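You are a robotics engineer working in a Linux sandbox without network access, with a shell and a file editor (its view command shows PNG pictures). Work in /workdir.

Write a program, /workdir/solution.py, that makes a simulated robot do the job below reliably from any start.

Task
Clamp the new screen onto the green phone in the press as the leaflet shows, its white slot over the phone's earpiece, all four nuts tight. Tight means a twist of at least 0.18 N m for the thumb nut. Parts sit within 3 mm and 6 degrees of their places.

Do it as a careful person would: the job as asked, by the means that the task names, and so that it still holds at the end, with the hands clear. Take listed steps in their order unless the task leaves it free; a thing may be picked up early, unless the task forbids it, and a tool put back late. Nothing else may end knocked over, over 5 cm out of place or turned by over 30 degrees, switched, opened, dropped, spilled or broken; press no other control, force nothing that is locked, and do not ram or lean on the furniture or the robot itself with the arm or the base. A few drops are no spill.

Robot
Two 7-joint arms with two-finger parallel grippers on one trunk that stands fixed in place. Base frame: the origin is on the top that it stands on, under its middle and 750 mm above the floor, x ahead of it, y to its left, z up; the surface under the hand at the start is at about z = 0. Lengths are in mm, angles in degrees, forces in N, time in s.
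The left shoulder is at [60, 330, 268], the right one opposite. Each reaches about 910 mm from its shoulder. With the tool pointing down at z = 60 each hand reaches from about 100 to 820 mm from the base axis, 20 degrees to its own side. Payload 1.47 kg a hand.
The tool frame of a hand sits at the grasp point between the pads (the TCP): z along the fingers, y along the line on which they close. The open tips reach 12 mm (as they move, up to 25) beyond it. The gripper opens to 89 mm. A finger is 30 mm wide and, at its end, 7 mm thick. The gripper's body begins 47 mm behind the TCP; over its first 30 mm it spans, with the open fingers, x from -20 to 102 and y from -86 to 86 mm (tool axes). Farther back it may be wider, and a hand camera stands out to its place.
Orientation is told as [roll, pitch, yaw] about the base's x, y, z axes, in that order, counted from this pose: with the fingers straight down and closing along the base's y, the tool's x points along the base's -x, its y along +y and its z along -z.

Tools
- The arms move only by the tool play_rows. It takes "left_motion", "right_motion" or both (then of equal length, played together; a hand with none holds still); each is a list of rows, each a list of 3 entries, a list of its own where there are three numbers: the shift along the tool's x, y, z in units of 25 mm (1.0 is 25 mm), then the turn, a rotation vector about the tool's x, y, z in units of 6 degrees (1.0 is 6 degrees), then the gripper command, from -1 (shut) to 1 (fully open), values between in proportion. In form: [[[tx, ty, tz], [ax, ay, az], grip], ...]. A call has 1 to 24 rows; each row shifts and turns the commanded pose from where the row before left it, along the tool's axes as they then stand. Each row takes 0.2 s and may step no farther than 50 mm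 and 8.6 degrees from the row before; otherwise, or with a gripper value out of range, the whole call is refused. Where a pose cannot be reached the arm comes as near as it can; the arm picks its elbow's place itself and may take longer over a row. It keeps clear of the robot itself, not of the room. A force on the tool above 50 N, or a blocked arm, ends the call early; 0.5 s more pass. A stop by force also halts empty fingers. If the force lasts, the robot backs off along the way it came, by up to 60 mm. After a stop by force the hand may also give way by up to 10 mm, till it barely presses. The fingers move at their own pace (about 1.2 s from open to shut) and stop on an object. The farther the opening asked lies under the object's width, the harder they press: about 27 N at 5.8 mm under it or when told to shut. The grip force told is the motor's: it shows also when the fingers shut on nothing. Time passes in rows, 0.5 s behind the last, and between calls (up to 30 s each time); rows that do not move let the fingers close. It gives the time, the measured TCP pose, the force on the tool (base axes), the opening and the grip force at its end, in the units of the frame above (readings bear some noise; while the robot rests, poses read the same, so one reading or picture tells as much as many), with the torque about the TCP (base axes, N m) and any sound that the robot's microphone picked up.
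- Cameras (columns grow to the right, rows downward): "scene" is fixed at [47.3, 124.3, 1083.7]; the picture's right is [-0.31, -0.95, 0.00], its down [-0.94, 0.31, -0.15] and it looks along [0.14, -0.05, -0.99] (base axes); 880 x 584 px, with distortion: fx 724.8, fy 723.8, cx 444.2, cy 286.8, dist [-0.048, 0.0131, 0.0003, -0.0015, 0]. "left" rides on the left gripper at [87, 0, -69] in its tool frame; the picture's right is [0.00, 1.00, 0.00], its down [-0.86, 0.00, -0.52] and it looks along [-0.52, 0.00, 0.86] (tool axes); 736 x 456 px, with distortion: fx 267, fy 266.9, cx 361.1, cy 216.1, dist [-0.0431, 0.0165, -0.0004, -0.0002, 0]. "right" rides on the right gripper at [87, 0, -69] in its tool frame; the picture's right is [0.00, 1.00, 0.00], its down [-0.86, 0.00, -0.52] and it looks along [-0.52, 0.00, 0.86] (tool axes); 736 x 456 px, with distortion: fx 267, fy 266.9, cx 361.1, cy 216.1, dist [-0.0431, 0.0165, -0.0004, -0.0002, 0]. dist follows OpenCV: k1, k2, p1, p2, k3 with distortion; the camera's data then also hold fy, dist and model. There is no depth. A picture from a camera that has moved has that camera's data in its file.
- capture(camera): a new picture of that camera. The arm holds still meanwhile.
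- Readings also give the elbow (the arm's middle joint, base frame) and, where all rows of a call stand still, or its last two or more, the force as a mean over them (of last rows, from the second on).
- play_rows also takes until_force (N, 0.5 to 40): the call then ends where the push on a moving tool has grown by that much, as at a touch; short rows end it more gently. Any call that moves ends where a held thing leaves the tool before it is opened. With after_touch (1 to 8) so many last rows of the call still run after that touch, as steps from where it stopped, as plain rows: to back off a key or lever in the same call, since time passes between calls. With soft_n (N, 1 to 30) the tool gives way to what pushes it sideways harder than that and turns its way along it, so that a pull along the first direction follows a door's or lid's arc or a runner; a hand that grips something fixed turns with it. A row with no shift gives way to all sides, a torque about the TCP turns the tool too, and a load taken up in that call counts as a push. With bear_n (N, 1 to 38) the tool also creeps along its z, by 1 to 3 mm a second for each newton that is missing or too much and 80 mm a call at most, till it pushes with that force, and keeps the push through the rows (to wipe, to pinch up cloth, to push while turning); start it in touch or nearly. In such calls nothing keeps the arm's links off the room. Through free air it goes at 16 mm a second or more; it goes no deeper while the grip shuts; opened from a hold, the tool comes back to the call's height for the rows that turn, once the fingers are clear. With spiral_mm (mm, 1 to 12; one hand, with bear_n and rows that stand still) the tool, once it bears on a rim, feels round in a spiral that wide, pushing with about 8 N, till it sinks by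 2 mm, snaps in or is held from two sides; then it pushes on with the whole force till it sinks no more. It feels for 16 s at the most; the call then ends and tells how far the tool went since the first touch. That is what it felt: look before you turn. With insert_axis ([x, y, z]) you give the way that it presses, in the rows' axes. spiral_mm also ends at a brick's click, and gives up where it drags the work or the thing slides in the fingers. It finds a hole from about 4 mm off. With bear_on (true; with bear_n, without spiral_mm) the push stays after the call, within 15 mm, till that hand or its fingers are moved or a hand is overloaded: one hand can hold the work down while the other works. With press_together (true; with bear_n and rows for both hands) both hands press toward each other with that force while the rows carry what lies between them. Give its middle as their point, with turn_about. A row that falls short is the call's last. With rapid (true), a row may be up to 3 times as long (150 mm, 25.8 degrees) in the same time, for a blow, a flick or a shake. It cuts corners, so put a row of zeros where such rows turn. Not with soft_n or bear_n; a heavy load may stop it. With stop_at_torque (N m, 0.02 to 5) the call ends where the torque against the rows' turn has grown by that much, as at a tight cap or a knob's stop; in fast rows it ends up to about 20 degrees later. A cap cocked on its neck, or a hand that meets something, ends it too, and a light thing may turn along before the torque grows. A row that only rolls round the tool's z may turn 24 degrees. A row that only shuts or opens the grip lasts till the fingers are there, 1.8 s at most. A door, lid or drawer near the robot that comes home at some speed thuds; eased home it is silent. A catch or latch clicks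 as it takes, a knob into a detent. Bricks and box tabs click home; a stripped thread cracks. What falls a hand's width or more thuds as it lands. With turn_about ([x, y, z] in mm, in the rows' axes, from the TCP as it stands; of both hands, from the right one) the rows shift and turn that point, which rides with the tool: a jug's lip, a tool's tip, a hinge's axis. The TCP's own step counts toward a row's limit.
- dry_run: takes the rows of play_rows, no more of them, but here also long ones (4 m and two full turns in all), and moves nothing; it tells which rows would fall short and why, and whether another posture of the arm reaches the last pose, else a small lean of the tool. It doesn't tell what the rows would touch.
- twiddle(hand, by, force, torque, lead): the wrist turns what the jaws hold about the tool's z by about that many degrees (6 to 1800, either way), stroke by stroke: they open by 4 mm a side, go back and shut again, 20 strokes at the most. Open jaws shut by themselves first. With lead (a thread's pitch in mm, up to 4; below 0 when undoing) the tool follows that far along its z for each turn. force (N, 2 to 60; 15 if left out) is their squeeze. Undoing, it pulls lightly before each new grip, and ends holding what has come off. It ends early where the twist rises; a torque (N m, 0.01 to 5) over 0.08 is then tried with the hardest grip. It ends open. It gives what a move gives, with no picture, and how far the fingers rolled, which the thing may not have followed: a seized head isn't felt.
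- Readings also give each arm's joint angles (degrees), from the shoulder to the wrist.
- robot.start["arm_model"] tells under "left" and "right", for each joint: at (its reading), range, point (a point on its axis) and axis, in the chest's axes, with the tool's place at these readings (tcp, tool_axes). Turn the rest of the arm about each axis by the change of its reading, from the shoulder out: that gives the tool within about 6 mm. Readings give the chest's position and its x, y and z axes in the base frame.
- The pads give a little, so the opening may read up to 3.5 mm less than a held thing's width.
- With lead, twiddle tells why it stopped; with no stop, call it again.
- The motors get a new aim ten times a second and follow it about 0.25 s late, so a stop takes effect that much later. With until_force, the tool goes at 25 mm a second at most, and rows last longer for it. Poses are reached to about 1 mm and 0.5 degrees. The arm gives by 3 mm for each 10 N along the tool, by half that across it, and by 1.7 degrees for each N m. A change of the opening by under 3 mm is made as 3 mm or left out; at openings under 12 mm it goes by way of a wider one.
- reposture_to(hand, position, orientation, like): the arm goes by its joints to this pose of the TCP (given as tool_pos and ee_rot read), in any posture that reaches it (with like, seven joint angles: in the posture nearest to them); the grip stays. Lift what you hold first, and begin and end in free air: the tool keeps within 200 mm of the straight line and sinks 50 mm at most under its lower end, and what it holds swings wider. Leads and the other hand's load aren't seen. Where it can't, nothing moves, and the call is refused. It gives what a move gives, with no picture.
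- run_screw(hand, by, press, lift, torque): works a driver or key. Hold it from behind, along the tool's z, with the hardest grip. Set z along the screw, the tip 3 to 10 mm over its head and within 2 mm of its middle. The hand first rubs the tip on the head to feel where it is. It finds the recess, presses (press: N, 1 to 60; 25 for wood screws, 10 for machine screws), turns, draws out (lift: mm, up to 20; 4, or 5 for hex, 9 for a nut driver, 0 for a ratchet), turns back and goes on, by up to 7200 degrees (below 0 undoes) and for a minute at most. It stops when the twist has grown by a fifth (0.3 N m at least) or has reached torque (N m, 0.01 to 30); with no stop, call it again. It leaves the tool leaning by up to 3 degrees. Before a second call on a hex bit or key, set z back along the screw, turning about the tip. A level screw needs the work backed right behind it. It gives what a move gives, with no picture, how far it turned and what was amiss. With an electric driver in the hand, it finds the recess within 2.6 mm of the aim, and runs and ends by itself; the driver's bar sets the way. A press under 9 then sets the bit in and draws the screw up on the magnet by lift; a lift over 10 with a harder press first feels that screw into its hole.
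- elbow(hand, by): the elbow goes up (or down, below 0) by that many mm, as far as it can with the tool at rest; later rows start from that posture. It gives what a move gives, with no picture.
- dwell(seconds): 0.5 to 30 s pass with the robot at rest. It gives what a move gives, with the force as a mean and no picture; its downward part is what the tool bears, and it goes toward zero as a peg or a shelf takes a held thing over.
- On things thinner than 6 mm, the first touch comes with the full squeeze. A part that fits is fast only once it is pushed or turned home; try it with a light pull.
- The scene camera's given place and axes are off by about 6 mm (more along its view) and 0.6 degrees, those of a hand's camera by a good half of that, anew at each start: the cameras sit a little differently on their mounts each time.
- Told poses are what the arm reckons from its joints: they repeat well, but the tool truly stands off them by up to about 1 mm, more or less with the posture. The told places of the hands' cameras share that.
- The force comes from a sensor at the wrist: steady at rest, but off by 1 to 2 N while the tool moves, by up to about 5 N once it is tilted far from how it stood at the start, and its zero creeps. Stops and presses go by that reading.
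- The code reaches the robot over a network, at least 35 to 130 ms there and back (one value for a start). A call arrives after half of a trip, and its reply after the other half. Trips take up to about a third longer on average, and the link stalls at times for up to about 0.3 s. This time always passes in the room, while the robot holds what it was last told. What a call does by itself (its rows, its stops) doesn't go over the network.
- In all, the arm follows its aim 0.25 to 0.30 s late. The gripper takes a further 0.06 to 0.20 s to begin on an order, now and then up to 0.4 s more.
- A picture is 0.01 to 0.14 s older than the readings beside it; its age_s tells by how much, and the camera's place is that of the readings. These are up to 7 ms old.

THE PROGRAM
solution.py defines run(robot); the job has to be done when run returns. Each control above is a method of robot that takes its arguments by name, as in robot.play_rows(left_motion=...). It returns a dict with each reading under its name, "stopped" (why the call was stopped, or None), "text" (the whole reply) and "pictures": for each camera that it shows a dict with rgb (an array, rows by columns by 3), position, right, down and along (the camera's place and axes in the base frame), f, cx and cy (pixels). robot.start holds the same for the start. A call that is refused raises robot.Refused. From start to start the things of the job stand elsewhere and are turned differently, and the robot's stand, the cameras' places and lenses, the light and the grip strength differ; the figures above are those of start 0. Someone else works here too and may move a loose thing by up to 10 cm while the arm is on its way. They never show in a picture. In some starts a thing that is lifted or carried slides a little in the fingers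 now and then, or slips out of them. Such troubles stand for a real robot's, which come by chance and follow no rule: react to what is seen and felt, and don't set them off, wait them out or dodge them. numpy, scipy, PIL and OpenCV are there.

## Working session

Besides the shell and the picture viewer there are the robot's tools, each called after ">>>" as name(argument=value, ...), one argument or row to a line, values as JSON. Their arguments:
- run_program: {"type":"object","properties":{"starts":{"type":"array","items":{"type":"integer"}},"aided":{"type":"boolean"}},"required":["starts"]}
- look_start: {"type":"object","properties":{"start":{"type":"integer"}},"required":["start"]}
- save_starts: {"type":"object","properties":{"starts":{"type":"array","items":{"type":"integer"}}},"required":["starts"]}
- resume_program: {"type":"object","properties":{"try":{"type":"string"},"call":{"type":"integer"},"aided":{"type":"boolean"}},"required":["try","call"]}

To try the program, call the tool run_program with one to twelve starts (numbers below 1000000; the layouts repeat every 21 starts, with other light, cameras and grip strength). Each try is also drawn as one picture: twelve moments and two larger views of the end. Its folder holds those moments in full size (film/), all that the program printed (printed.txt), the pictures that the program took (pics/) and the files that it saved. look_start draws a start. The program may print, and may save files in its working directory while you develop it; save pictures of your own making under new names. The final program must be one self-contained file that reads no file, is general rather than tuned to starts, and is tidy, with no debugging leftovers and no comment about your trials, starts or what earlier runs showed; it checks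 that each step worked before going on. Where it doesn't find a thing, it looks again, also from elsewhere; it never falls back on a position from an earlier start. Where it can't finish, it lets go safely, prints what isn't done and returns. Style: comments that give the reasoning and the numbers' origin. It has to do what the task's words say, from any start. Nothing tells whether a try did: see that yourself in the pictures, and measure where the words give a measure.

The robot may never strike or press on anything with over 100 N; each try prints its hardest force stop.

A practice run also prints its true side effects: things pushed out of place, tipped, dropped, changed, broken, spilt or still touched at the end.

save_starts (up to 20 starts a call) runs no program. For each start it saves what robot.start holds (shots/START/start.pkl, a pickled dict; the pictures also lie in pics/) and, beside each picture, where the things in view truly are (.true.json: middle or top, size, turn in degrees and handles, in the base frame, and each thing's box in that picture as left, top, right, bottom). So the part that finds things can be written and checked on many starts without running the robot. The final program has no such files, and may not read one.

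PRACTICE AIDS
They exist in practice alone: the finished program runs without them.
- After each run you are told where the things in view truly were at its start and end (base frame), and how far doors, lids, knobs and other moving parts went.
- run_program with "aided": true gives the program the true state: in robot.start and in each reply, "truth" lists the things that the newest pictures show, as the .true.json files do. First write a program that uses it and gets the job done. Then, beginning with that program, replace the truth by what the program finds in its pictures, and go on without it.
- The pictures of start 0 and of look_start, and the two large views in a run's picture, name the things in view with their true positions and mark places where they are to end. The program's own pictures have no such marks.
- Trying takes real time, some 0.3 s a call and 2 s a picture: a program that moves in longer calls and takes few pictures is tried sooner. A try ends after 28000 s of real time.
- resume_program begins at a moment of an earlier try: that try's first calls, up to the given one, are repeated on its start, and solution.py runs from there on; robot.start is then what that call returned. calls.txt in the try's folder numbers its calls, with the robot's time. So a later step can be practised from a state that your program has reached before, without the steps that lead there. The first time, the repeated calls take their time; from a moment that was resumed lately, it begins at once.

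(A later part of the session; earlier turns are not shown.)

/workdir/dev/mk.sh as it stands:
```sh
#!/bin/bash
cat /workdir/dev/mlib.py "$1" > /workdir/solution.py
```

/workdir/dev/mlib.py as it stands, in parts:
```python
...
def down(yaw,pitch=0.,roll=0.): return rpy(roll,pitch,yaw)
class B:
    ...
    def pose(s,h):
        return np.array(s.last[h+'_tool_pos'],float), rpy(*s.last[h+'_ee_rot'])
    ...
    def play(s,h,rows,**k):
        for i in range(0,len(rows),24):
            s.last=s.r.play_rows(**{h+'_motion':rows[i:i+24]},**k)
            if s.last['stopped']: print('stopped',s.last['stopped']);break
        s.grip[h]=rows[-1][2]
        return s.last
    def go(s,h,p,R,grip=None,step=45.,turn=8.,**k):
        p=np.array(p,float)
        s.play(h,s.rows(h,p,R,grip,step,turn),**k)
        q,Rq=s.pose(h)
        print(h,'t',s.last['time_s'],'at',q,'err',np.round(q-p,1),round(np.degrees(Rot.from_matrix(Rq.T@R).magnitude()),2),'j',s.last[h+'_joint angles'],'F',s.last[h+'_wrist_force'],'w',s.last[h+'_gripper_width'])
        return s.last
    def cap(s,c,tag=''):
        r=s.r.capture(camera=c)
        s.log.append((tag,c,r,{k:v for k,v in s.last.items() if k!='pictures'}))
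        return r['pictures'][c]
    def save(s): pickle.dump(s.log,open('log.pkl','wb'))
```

View /tmp/a.png

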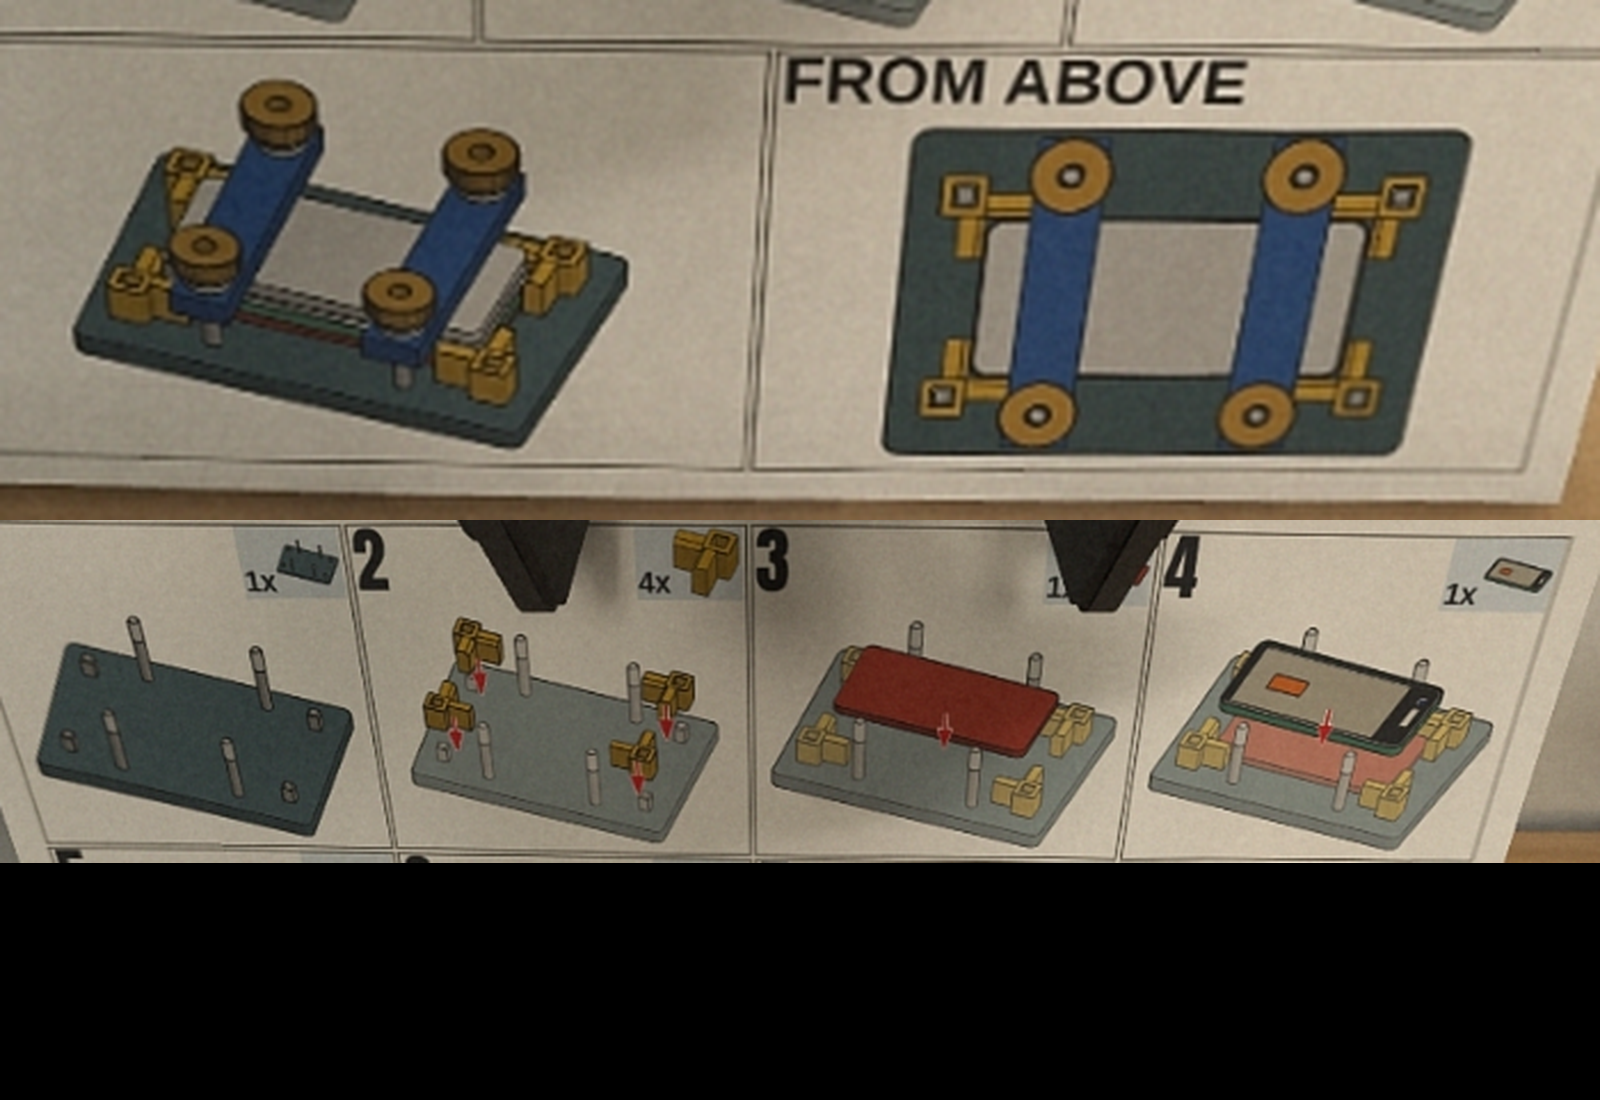

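View /tmp/b.png

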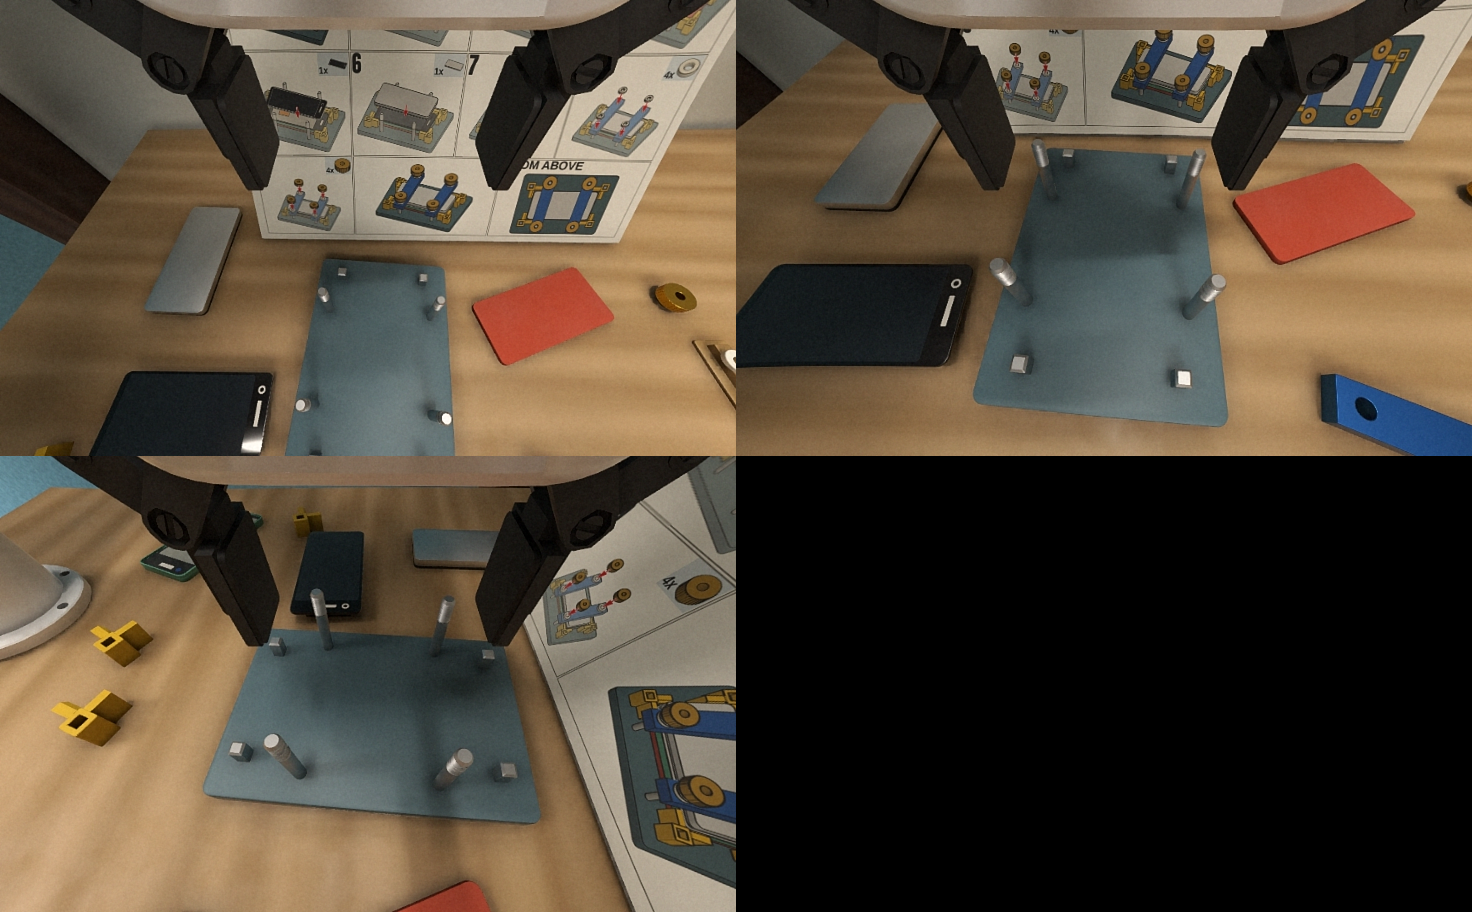

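```bash
cd /workdir; cat > dev/e2.py <<'E'
def run(robot):
    b=B(robot)
    h='left'
    b.go('right',[400,-350,300],down(0))
    def look(tag,x,y,z,yaw,pitch,dist):
        R=down(yaw,pitch)
        along=R@np.array([-0.52,0,0.854]); cam=np.array([x,y,z])-along*dist
        p=cam-R@np.array([87,0,-69.])
        b.go(h,p,R); b.play(h,[[[0,0,0],[0,0,0],b.grip[h]]]*2); b.cap(h,tag)
    def up(z=150):
        p,R=b.pose(h); b.go(h,[p[0],p[1],z],R)
    for yaw in (-5,40,85,130,175):
        look('base',397,226,30,yaw,20,190)
    look('base',397,226,30,175,0,170)
    look('base',397,226,30,85,0,170)
    look('base',397,226,30,85,31,170)
    look('baseside',397,161,6,85,-25,170)
    up(200)
    look('base',397,226,30,-5,0,190)
    look('base',397,226,30,-30,20,190)
    up(200)
    for yaw,pitch in ((0,31),(0,0),(90,31),(90,0)):
        look('screen',354,380,13,yaw,pitch,160)
    look('screenside',354,410,8,0,-25,170)
    up(200)
    for yaw,pitch in ((0,31),(0,0),(90,10)):
        look('stop',317,479,15,yaw,pitch,135)
    up(200)
    for yaw,pitch in ((0,20),(0,0),(90,10)):
        look('plate',504,427,10,yaw,pitch,160)
    up(200)
    for yaw,pitch in ((0,31),(90,0),(90,20)):
        look('phone',202,449,8,yaw,pitch,160)
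    up(200)
    b.go(h,[400,200,200],down(0))
    for yaw,pitch in ((0,31),(0,0),(-30,0)):
        look('bar',287,52,12,yaw,pitch,145)
    for yaw,pitch in ((0,31),(0,0),(-60,0)):
        look('pad',440,57,6,yaw,pitch,150)
    for yaw,pitch in ((0,31),(0,0),(-60,0)):
        look('nut',451,-81,16,yaw,pitch,130)
    for yaw,pitch in ((0,31),(0,0),(-90,0),(-90,-20)):
        look('washer',367,-97,14,yaw,pitch,135 if pitch>=0 else 150)
    up(200)
    b.save()
E
dev/mk.sh dev/e2.py
```

```text
(no output)
```

>>> run_program(
  starts=[0],
)

```text
start 0: the program ran to its end; ended at 134 s after 123 calls; force stops 0; side effects: none; picture: runs/006_start0/film.png
truly, at the start (base frame, mm): press base middle [397.0, 226.0, 32.0], turned -5.0 degrees; corner stop middle [88.0, 110.0, 10.0], turned 123.0 degrees; corner stop middle [187.0, 290.0, 10.0], turned -121.0 degrees; corner stop middle [317.0, 479.0, 10.0], turned -166.0 degrees; corner stop middle [203.0, 222.0, 10.0], turned -112.0 degrees; silicone pad middle [440.0, 57.0, 3.0], turned -71.0 degrees; screenless phone middle [202.0, 449.0, 4.0], turned -115.0 degrees; new screen middle [354.0, 380.0, 13.0], turned -90.0 degrees; press plate middle [504.0, 427.0, 5.0], turned 178.0 degrees; clamp bar middle [287.0, 52.0, 6.0], turned 159.0 degrees; clamp bar middle [160.0, -99.0, 6.0], turned 131.0 degrees; thick washer middle [242.0, -97.0, 12.0], turned -90.0 degrees; thick washer middle [292.0, -97.0, 12.0], turned -90.0 degrees; thick washer middle [342.0, -97.0, 12.0], turned -90.0 degrees; thick washer middle [392.0, -97.0, 12.0], turned -90.0 degrees; thumb nut middle [451.0, -81.0, 8.0], turned 16.0 degrees
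truly, at the end (base frame, mm): press base middle [397.0, 226.0, 32.0], turned -5.0 degrees; corner stop middle [88.0, 110.0, 10.0], turned 123.0 degrees; corner stop middle [187.0, 290.0, 10.0], turned -121.0 degrees; corner stop middle [203.0, 222.0, 10.0], turned -112.0 degrees; silicone pad middle [440.0, 57.0, 3.0], turned -71.0 degrees; screenless phone middle [202.0, 449.0, 4.0], turned -115.0 degrees; new screen middle [354.0, 380.0, 13.0], turned -90.0 degrees; press plate middle [504.0, 427.0, 5.0], turned 178.0 degrees; clamp bar middle [287.0, 52.0, 6.0], turned 159.0 degrees; clamp bar middle [160.0, -99.0, 6.0], turned 131.0 degrees; thick washer middle [242.0, -97.0, 12.0], turned -90.0 degrees; thick washer middle [292.0, -97.0, 12.0], turned -90.0 degrees; thick washer middle [342.0, -97.0, 12.0], turned -90.0 degrees; thick washer middle [392.0, -97.0, 12.0], turned -90.0 degrees; thumb nut middle [451.0, -81.0, 8.0], turned 16.0 degrees; thumb nut middle [188.0, -211.0, 8.0], turned 48.0 degrees

left t 87.5 at [202.2 453.1  76. ] err [0.2 0.3 0.4] 0.32 j [5.0, -79.6, -63.9, 177.2, -63.5, 81.2, -87.6] F [-0.2, 0.2, -0.1] w 88.8
left t 89.7 at [201.2 475.3  69.9] err [-0.8 -0.4 -0.4] 0.23 j [12.1, -76.8, -79.8, 162.2, -56.4, 83.0, -98.4] F [-0.1, 0.3, -0.2] w 88.8
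left t 92.0 at [200.6 475.6 200.7] err [-0.6  0.2  0.7] 0.28 j [15.1, -78.6, -54.4, 151.6, -33.6, 97.8, -95.4] F [-0.2, 0.2, 0.2] w 88.8
left t 95.0 at [400.9 199.8 200.9] err [ 0.9 -0.2  0.9] 0.24 j [91.4, -42.1, -60.9, 137.6, -38.1, 70.8, -127.3] F [0.0, 0.1, -0.4] w 88.8
left t 96.6 at [325.   51.2  53.4] err [-0.2 -0.8  0.4] 0.2 j [152.8, -45.5, -111.8, 123.3, -23.1, 65.3, -122.3] F [0.3, 0.7, -0.2] w 88.8
left t 99.1 at [298.8  52.1  66.9] err [0.2 0.1 0.1] 0.42 j [133.8, -19.4, -87.4, 147.9, -33.1, 38.0, -105.8] F [-0.1, 0.3, 0.1] w 88.8
left t 101.6 at [297.5  46.4  67.1] err [0.5 0.2 0.3] 0.14 j [136.9, -26.6, -89.8, 146.3, -41.9, 42.0, -129.4] F [0.0, 0.0, -0.2] w 88.8
left t 104.5 at [477.7  56.9  51.7] err [-0.5 -0.1 -0.3] 0.33 j [167.1, -56.9, -124.6, 88.4, -25.5, 82.5, -133.0] F [0.2, 0.8, -0.5] w 88.8
left t 107.0 at [449.7  57.6  65.1] err [0.7 0.6 0. ] 0.3 j [156.1, -30.9, -119.1, 124.9, -38.8, 45.7, -117.5] F [-0.3, 0.5, -0.1] w 88.8
left t 110.3 at [444.3  48.6  65.3] err [-0.2 -0.6  0.2] 0.22 j [148.5, -45.9, -106.3, 122.5, -55.4, 57.1, -166.3] F [-0.2, 0.0, -0.1] w 88.8
left t 113.4 at [477.9 -46.5  47.8] err [-11.4  34.5   5.8] 16.72 j [175.2, -88.5, -88.8, 73.3, -67.9, 102.6, -124.3] F [0.1, 0.2, -0.2] w 88.8
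left t 115.9 at [470.1 -81.1  58.2] err [-0.3 -0.1  0.2] 0.22 j [169.8, -82.1, -91.4, 95.2, -82.4, 87.7, -95.1] F [0.2, 0.2, 0.0] w 88.8
left t 119.3 at [460.2 -98.   56.9] err [-0.5 -0.2 -1.1] 0.2 j [173.0, -83.3, -90.7, 93.2, -83.3, 89.1, -153.9] F [-0.5, 0.0, -0.1] w 88.8
left t 121.4 at [452.5 -96.7  55.7] err [47.3  0.3 10.7] 55.15 j [175.4, -85.8, -88.7, 88.7, -81.0, 94.3, -145.3] F [0.0, 0.0, -0.1] w 88.8
left t 124.5 at [383.3 -97.2  60.5] err [-0.5 -0.2  0.2] 0.3 j [170.2, -82.5, -89.4, 106.7, -82.9, 88.4, -83.2] F [0.0, 0.0, -0.4] w 88.8
left t 128.6 at [ 367.7 -114.    60.7] err [ 0.7 -0.2  0.4] 0.14 j [173.4, -84.9, -87.9, 105.2, -84.4, 90.6, -171.3] F [0.0, 0.0, -0.2] w 88.8
left t 130.8 at [366.9 -84.9  72.1] err [-0.1  0.3 -0.5] 0.32 j [152.3, -93.9, -86.9, 125.2, -94.1, 74.8, -172.2] F [0.0, 0.5, -0.3] w 88.8
left t 133.9 at [368.2 -84.9 199.9] err [ 1.2  0.1 -0.1] 0.0 j [155.7, -86.6, -71.0, 119.7, -80.0, 84.7, -172.5] F [0.0, 0.5, -0.2] w 88.8
```

```bash
cd /workdir; cat > dev/sheet.py <<'E'
import pickle,sys,numpy as np,cv2
def sheet(ims,cols,fn,scale=1.):
    ims=[cv2.resize(i,None,fx=scale,fy=scale,interpolation=cv2.INTER_CUBIC if scale>1 else cv2.INTER_AREA) for i in ims]
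    h=max(i.shape[0] for i in ims);w=max(i.shape[1] for i in ims)
    rows=(len(ims)+cols-1)//cols
    out=np.zeros((rows*h,cols*w,3),np.uint8)
    for k,i in enumerate(ims):
        out[(k//cols)*h:(k//cols)*h+i.shape[0],(k%cols)*w:(k%cols)*w+i.shape[1]]=i
    cv2.imwrite(fn,out[...,::-1])
E
python3 - <<'E'
import sys; sys.path.insert(0,'dev')
from sheet import *
L=pickle.load(open('runs/006_start0/log.pkl','rb'))
print([(i,l[0]) for i,l in enumerate(L)])
def g(i,c=(0,456,0,736)): return np.ascontiguousarray(L[i][2]['pictures']['left']['rgb'][::-1,::-1][c[0]:c[1],c[2]:c[3]])
sheet([g(i,(60,456,120,620)) for i in (2,4,5,6,7,8)],3,'/tmp/a.png',1.2)
sheet([g(i,(170,320,270,480)) for i in (16,17,18,28+3,28+4,28+5,34,35,36,37)],4,'/tmp/b.png',2.2)
E
```

```text
[(0, 'base'), (1, 'base'), (2, 'base'), (3, 'base'), (4, 'base'), (5, 'base'), (6, 'base'), (7, 'base'), (8, 'baseside'), (9, 'base'), (10, 'base'), (11, 'screen'), (12, 'screen'), (13, 'screen'), (14, 'screen'), (15, 'screenside'), (16, 'stop'), (17, 'stop'), (18, 'stop'), (19, 'plate'), (20, 'plate'), (21, 'plate'), (22, 'phone'), (23, 'phone'), (24, 'phone'), (25, 'bar'), (26, 'bar'), (27, 'bar'), (28, 'pad'), (29, 'pad'), (30, 'pad'), (31, 'nut'), (32, 'nut'), (33, 'nut'), (34, 'washer'), (35, 'washer'), (36, 'washer'), (37, 'washer')]
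```

View /tmp/a.png

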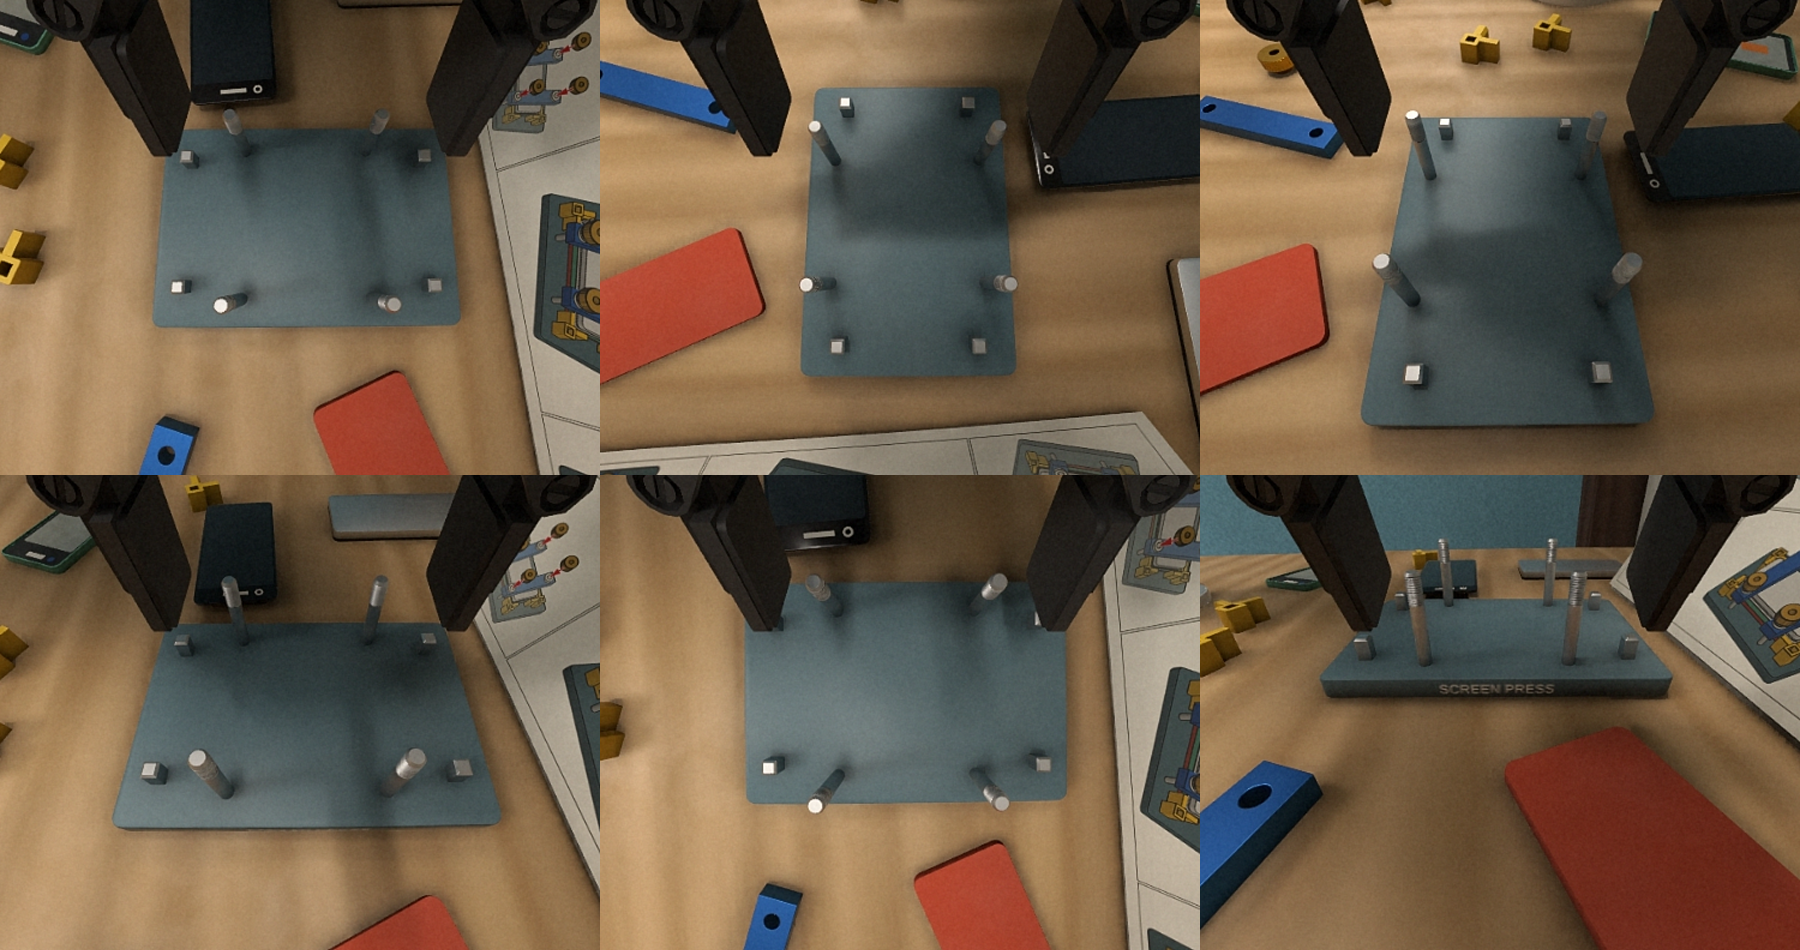

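View /tmp/b.png

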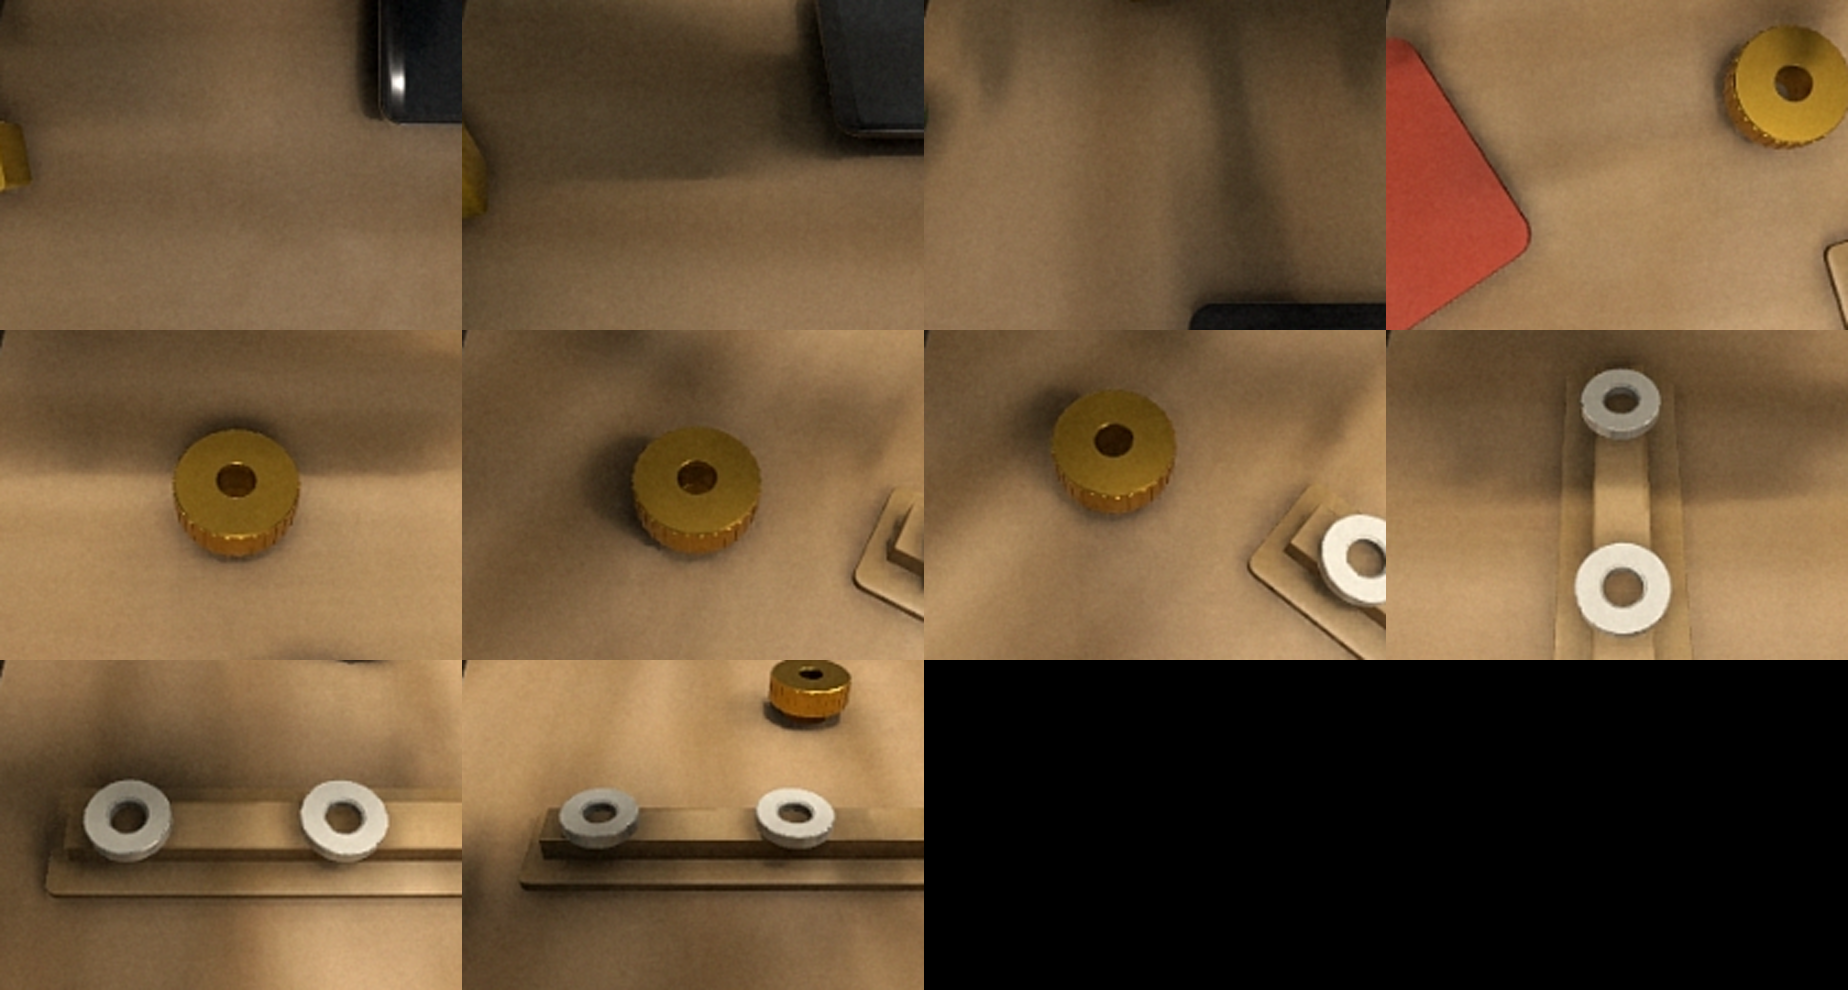

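```bash
cd /workdir; python3 - <<'E'
import sys; sys.path.insert(0,'dev')
from sheet import *
L=pickle.load(open('runs/006_start0/log.pkl','rb'))
def g(i,c=(0,456,0,736)): return np.ascontiguousarray(L[i][2]['pictures']['left']['rgb'][::-1,::-1][c[0]:c[1],c[2]:c[3]])
sheet([g(i,(100,400,170,570)) for i in (11,12,14,15,16,19,21,22,23,25,26,29)],4,'/tmp/a.png',1.15)
E
```

```text
(no output)
```

View /tmp/a.png

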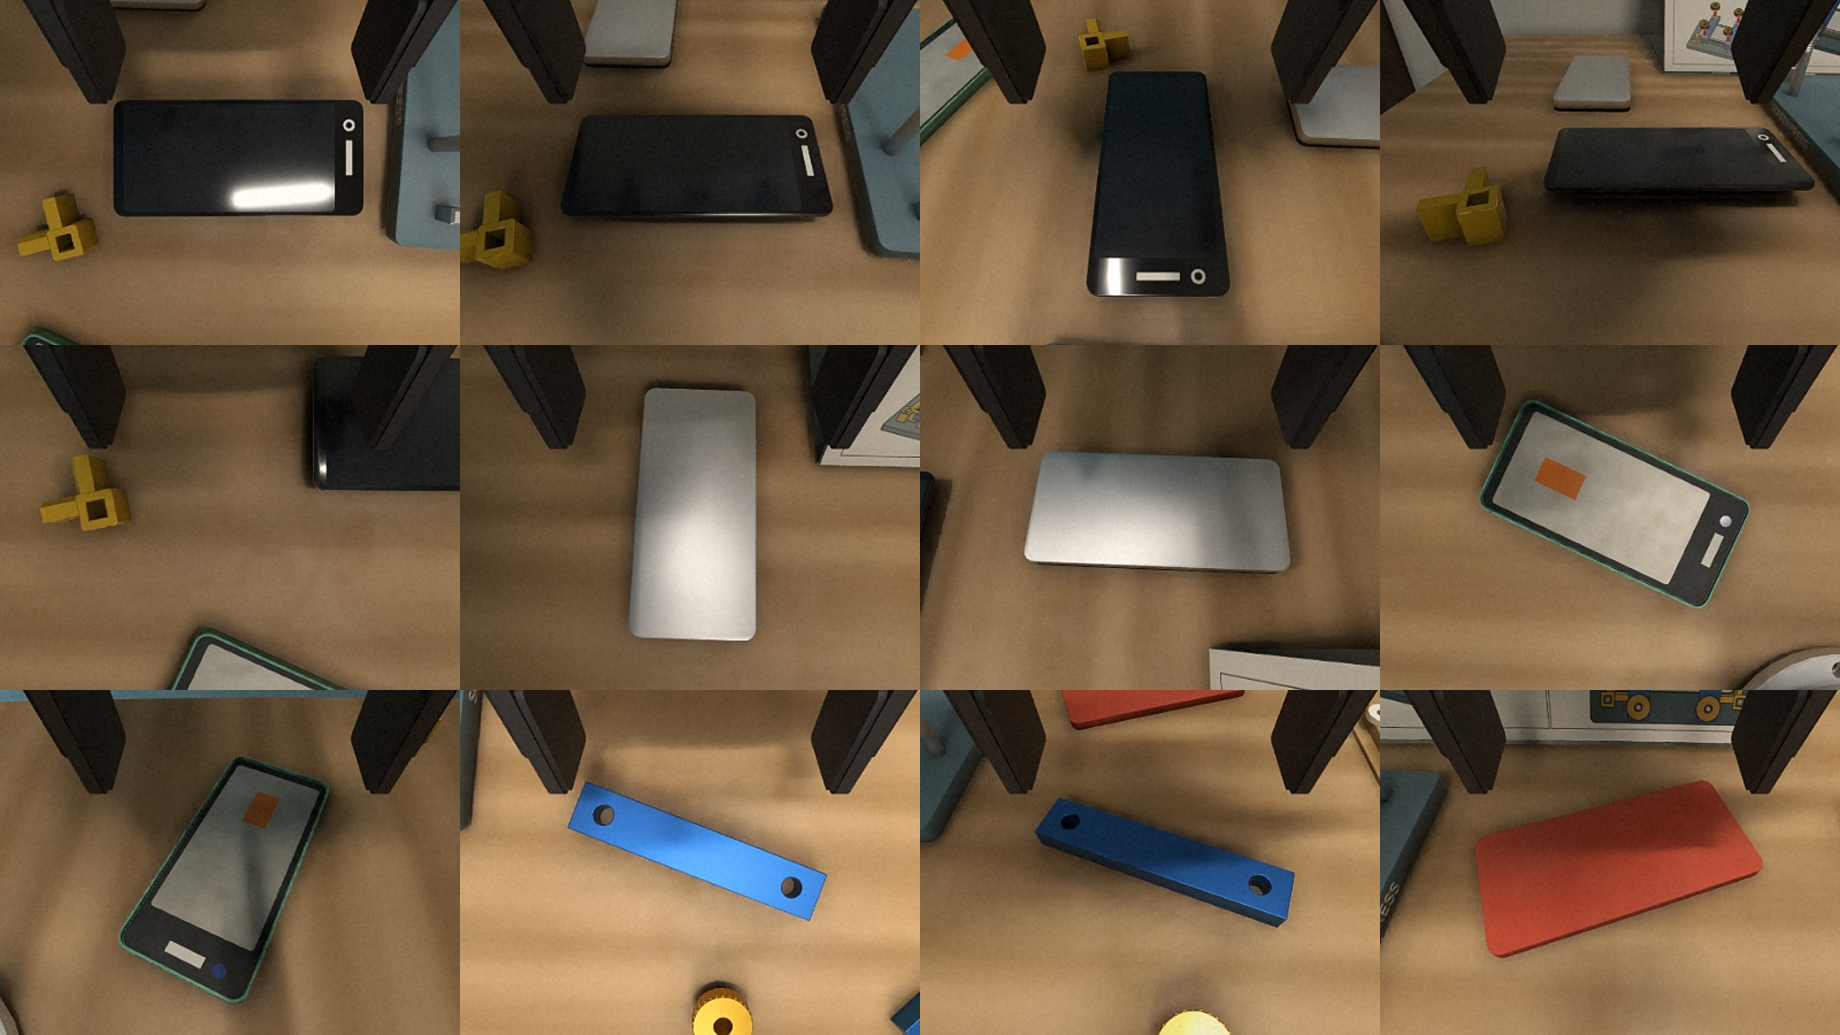

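```bash
cd /workdir; cat >> dev/mlib.py <<'E'
from scipy.optimize import least_squares
class Kin:
    def __init__(s,m,chest):
        s.at=np.array(m['at']);s.pt=np.array(m['point'])+chest;s.ax=np.array(m['axis']);s.tcp=np.array(m['tcp'])+chest;s.R=np.array(m['tool_axes']).T;s.rng=np.array(m['range'])
        s.ax/=np.linalg.norm(s.ax,axis=1)[:,None]
    def fk(s,q):
        Rs=Rot.from_rotvec(s.ax*np.radians(np.array(q)-s.at)[:,None]).as_matrix()
        R=np.eye(3);t=np.zeros(3);pts=[]
        for i in range(7):
            pts.append(R@s.pt[i]+t)
            t=t+R@(s.pt[i]-Rs[i]@s.pt[i]);R=R@Rs[i]
        return R@s.tcp+t,R@s.R,np.array(pts)
    def ik(s,p,R):
        az=np.degrees(np.arctan2(p[1]-s.pt[0][1],p[0]-s.pt[0][0]))*s.ax[0][2]
        best=None
        for j7 in (-120,0,120):
            def f(q):
                a,b,_=s.fk(q)
                return np.r_[a-p,200*Rot.from_matrix(b.T@R).as_rotvec(),0.01*q[2]]
            r=least_squares(f,[np.clip(az,-170,170),0,0,120,0,60,j7],bounds=s.rng.T)
            if best is None or r.cost<best.cost: best=r
        return best.x,best.cost
def repost(b,h,p,yaw,pitch=0.):
    k=Kin(b.r.start['arm_model'][h],np.array(b.r.start['chest position']))
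    q,c=k.ik(np.array(p,float),down(yaw,pitch))
    try:
        b.last=b.r.reposture_to(hand=h,position=list(map(float,p)),orientation=[0.,float(pitch),float(yaw)],like=q.tolist())
        print('repost',h,p,yaw,'want',q.round(),round(c,1),'got',b.last[h+'_joint angles'],b.last[h+'_tool_pos'],b.last[h+'_ee_rot'],'t',b.last['time_s'],b.last['stopped'])
    except b.r.Refused as e: print('refused',h,p,yaw,q.round(),round(c,1),e)
E
cat > dev/e3.py <<'E'
def run(robot):
    b=B(robot)
    h='left'
    repost(b,'right',[300,-500,250],90)
    repost(b,h,[350,330,250],90)
    print(b.last['text'])
    def look(tag,x,y,z,yaw,pitch,dist):
        R=down(yaw,pitch)
        along=R@np.array([-0.52,0,0.854]); cam=np.array([x,y,z])-along*dist
        p=cam-R@np.array([87,0,-69.])
        b.go(h,p,R); b.play(h,[[[0,0,0],[0,0,0],b.grip[h]]]*2); b.cap(h,tag)
    for yaw,pitch in ((90,0),(135,0),(180,0),(180,20),(225,0),(240,-20),(170,-20)):
        look('stop',203,222,12,yaw,pitch,135 if pitch>=0 else 150)
    b.go(h,[290,200,100],down(180))
    b.go(h,[265,150,40],down(180))
    print('fine moves')
    for d in (0,0,0.3,0.3,0.3,-0.3,-0.3,1,-1,0,0):
        r=b.play(h,[[[d/25,0,0],[0,0,0],1]]); print(d,r[h+'_tool_pos'],r[h+'_ee_rot'],r['time_s'])
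    for i in range(3): b.go(h,[265,150,40],down(180))
    for w in (89,76,68,61,50,40,32,28,24,20,10,0):
        g=w/44.5-1
        b.go(h,[265,150,32],down(180),grip=g)
        r=b.play(h,[[[0,0,0],[0,0,0],g]]*2)
        b.cap(h,'w%d'%w)
        r=b.play(h,[[[0,0,1/25],[0,0,0],g]]*24,until_force=3.)
        print(w,r[h+'_gripper_width'],r[h+'_tool_pos'],r[h+'_wrist_force'],r['time_s'])
        if w==89: print(r['text'])
        b.go(h,[265,150,32],down(180))
    b.go(h,[265,150,200],down(180))
    for p,yaw in (([500,100,200],90),([150,600,200],180),([100,120,200],0),([100,120,200],90),([100,120,200],180),([200,-150,200],90)):
        repost(b,h,p,yaw)
    print(robot.dry_run(left_motion=[[[0,0,6],[0,0,0],1],[[20,0,0],[0,0,0],1]]))
    print(robot.dry_run(left_motion=[[[0,0,6],[0,0,0],1]]))
    b.save()
E
dev/mk.sh dev/e3.py
```

```text
(no output)
```

>>> run_program(
  starts=[0],
  aided=true,
)

```text
start 0: the program ran to its end; ended at 135 s after 108 calls; force stops 0; side effects: none; picture: runs/007_start0/film.png
truly, at the start (base frame, mm): press base middle [397.0, 226.0, 32.0], turned -5.0 degrees; corner stop middle [88.0, 110.0, 10.0], turned 123.0 degrees; corner stop middle [187.0, 290.0, 10.0], turned -121.0 degrees; corner stop middle [317.0, 479.0, 10.0], turned -166.0 degrees; corner stop middle [203.0, 222.0, 10.0], turned -112.0 degrees; silicone pad middle [440.0, 57.0, 3.0], turned -71.0 degrees; screenless phone middle [202.0, 449.0, 4.0], turned -115.0 degrees; new screen middle [354.0, 380.0, 13.0], turned -90.0 degrees; press plate middle [504.0, 427.0, 5.0], turned 178.0 degrees; clamp bar middle [287.0, 52.0, 6.0], turned 159.0 degrees; clamp bar middle [160.0, -99.0, 6.0], turned 131.0 degrees; thick washer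 middle [242.0, -97.0, 12.0], turned -90.0 degrees; thick washer middle [292.0, -97.0, 12.0], turned -90.0 degrees; thick washer middle [342.0, -97.0, 12.0], turned -90.0 degrees; thick washer middle [392.0, -97.0, 12.0], turned -90.0 degrees; thumb nut middle [451.0, -81.0, 8.0], turned 16.0 degrees
truly, at the end (base frame, mm): press base middle [397.0, 226.0, 32.0], turned -5.0 degrees; corner stop middle [88.0, 110.0, 10.0], turned 123.0 degrees; corner stop middle [187.0, 290.0, 10.0], turned -121.0 degrees; corner stop middle [317.0, 479.0, 10.0], turned -166.0 degrees; corner stop middle [203.0, 222.0, 10.0], turned -112.0 degrees; silicone pad middle [440.0, 57.0, 3.0], turned -71.0 degrees; screenless phone middle [202.0, 449.0, 4.0], turned -115.0 degrees; new screen middle [354.0, 380.0, 13.0], turned -90.0 degrees; press plate middle [504.0, 427.0, 5.0], turned 178.0 degrees; clamp bar middle [287.0, 52.0, 6.0], turned 159.0 degrees; clamp bar middle [160.0, -99.0, 6.0], turned 131.0 degrees; thick washer middle [242.0, -97.0, 12.0], turned -90.0 degrees; thick washer middle [292.0, -97.0, 12.0], turned -90.0 degrees; thick washer middle [342.0, -97.0, 12.0], turned -90.0 degrees; thick washer middle [392.0, -97.0, 12.0], turned -90.0 degrees; thumb nut middle [451.0, -81.0, 8.0], turned 16.0 degrees
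aw': -90.0, 'tilt': 0, 'foot_top_z': [10.0, 14.0]}, {'name': 'thumb nut', 'centre': [451.0, -81.0, 8.0], 'size': [28.0, 27.0, 16.0], 'yaw': 16.0, 'tilt': 0, 'foot_top_z': [0.0, 16.0]}], 'pictures': {}}
{'stopped': None, 'text': 'every row is in reach', 'every row is in reach': '', 'truth': [{'name': 'press base', 'centre': [397.0, 226.0, 32.0], 'size': [190.0, 130.0, 64.0], 'yaw': -5.0, 'tilt': 0, 'foot_top_z': [0.0, 64.0]}, {'name': 'corner stop', 'centre': [88.0, 110.0, 10.0], 'size': [32.0, 32.0, 19.0], 'yaw': 123.0, 'tilt': 0, 'foot_top_z': [0.0, 19.0]}, {'name': 'corner stop', 'centre': [187.0, 290.0, 10.0], 'size': [32.0, 32.0, 19.0], 'yaw': -121.0, 'tilt': 0, 'foot_top_z': [0.0, 19.0]}, {'name': 'corner stop', 'centre': [317.0, 479.0, 10.0], 'size': [32.0, 32.0, 19.0], 'yaw': -166.0, 'tilt': 0, 'foot_top_z': [0.0, 19.0]}, {'name': 'corner stop', 'centre': [203.0, 222.0, 10.0], 'size': [32.0, 32.0, 19.0], 'yaw': -112.0, 'tilt': 0, 'foot_top_z': [0.0, 19.0]}, {'name': 'silicone pad', 'centre': [440.0, 57.0, 3.0], 'size': [132.0, 62.0, 6.0], 'yaw': -71.0, 'tilt': 0, 'foot_top_z': [0.0, 6.0]}, {'name': 'screenless phone', 'centre': [202.0, 449.0, 4.0], 'size': [134.0, 64.0, 8.0], 'yaw': -115.0, 'tilt': 0, 'foot_top_z': [0.0, 8.0]}, {'name': 'new screen', 'centre': [354.0, 380.0, 13.0], 'size': [131.0, 61.0, 2.0], 'yaw': -90.0, 'tilt': 0, 'foot_top_z': [12.0, 14.0]}, {'name': 'press plate', 'centre': [504.0, 427.0, 5.0], 'size': [132.0, 62.0, 10.0], 'yaw': 178.0, 'tilt': 0, 'foot_top_z': [0.0, 10.0]}, {'name': 'clamp bar', 'centre': [287.0, 52.0, 6.0], 'size': [24.0, 124.0, 12.0], 'yaw': 159.0, 'tilt': 0, 'foot_top_z': [0.0, 12.0]}, {'name': 'clamp bar', 'centre': [160.0, -99.0, 6.0], 'size': [24.0, 124.0, 12.0], 'yaw': 131.0, 'tilt': 0, 'foot_top_z': [0.0, 12.0]}, {'name':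 'thick washer', 'centre': [242.0, -97.0, 12.0], 'size': [20.0, 20.0, 4.0], 'yaw': -90.0, 'tilt': 0, 'foot_top_z': [10.0, 14.0]}, {'name': 'thick washer', 'centre': [292.0, -97.0, 12.0], 'size': [20.0, 20.0, 4.0], 'yaw': -90.0, 'tilt': 0, 'foot_top_z': [10.0, 14.0]}, {'name': 'thick washer', 'centre': [342.0, -97.0, 12.0], 'size': [20.0, 20.0, 4.0], 'yaw': -90.0, 'tilt': 0, 'foot_top_z': [10.0, 14.0]}, {'name': 'thick washer', 'centre': [392.0, -97.0, 12.0], 'size': [20.0, 20.0, 4.0], 'yaw': -90.0, 'tilt': 0, 'foot_top_z': [10.0, 14.0]}, {'name': 'thumb nut', 'centre': [451.0, -81.0, 8.0], 'size': [28.0, 27.0, 16.0], 'yaw': 16.0, 'tilt': 0, 'foot_top_z': [0.0, 16.0]}], 'pictures': {}}
```

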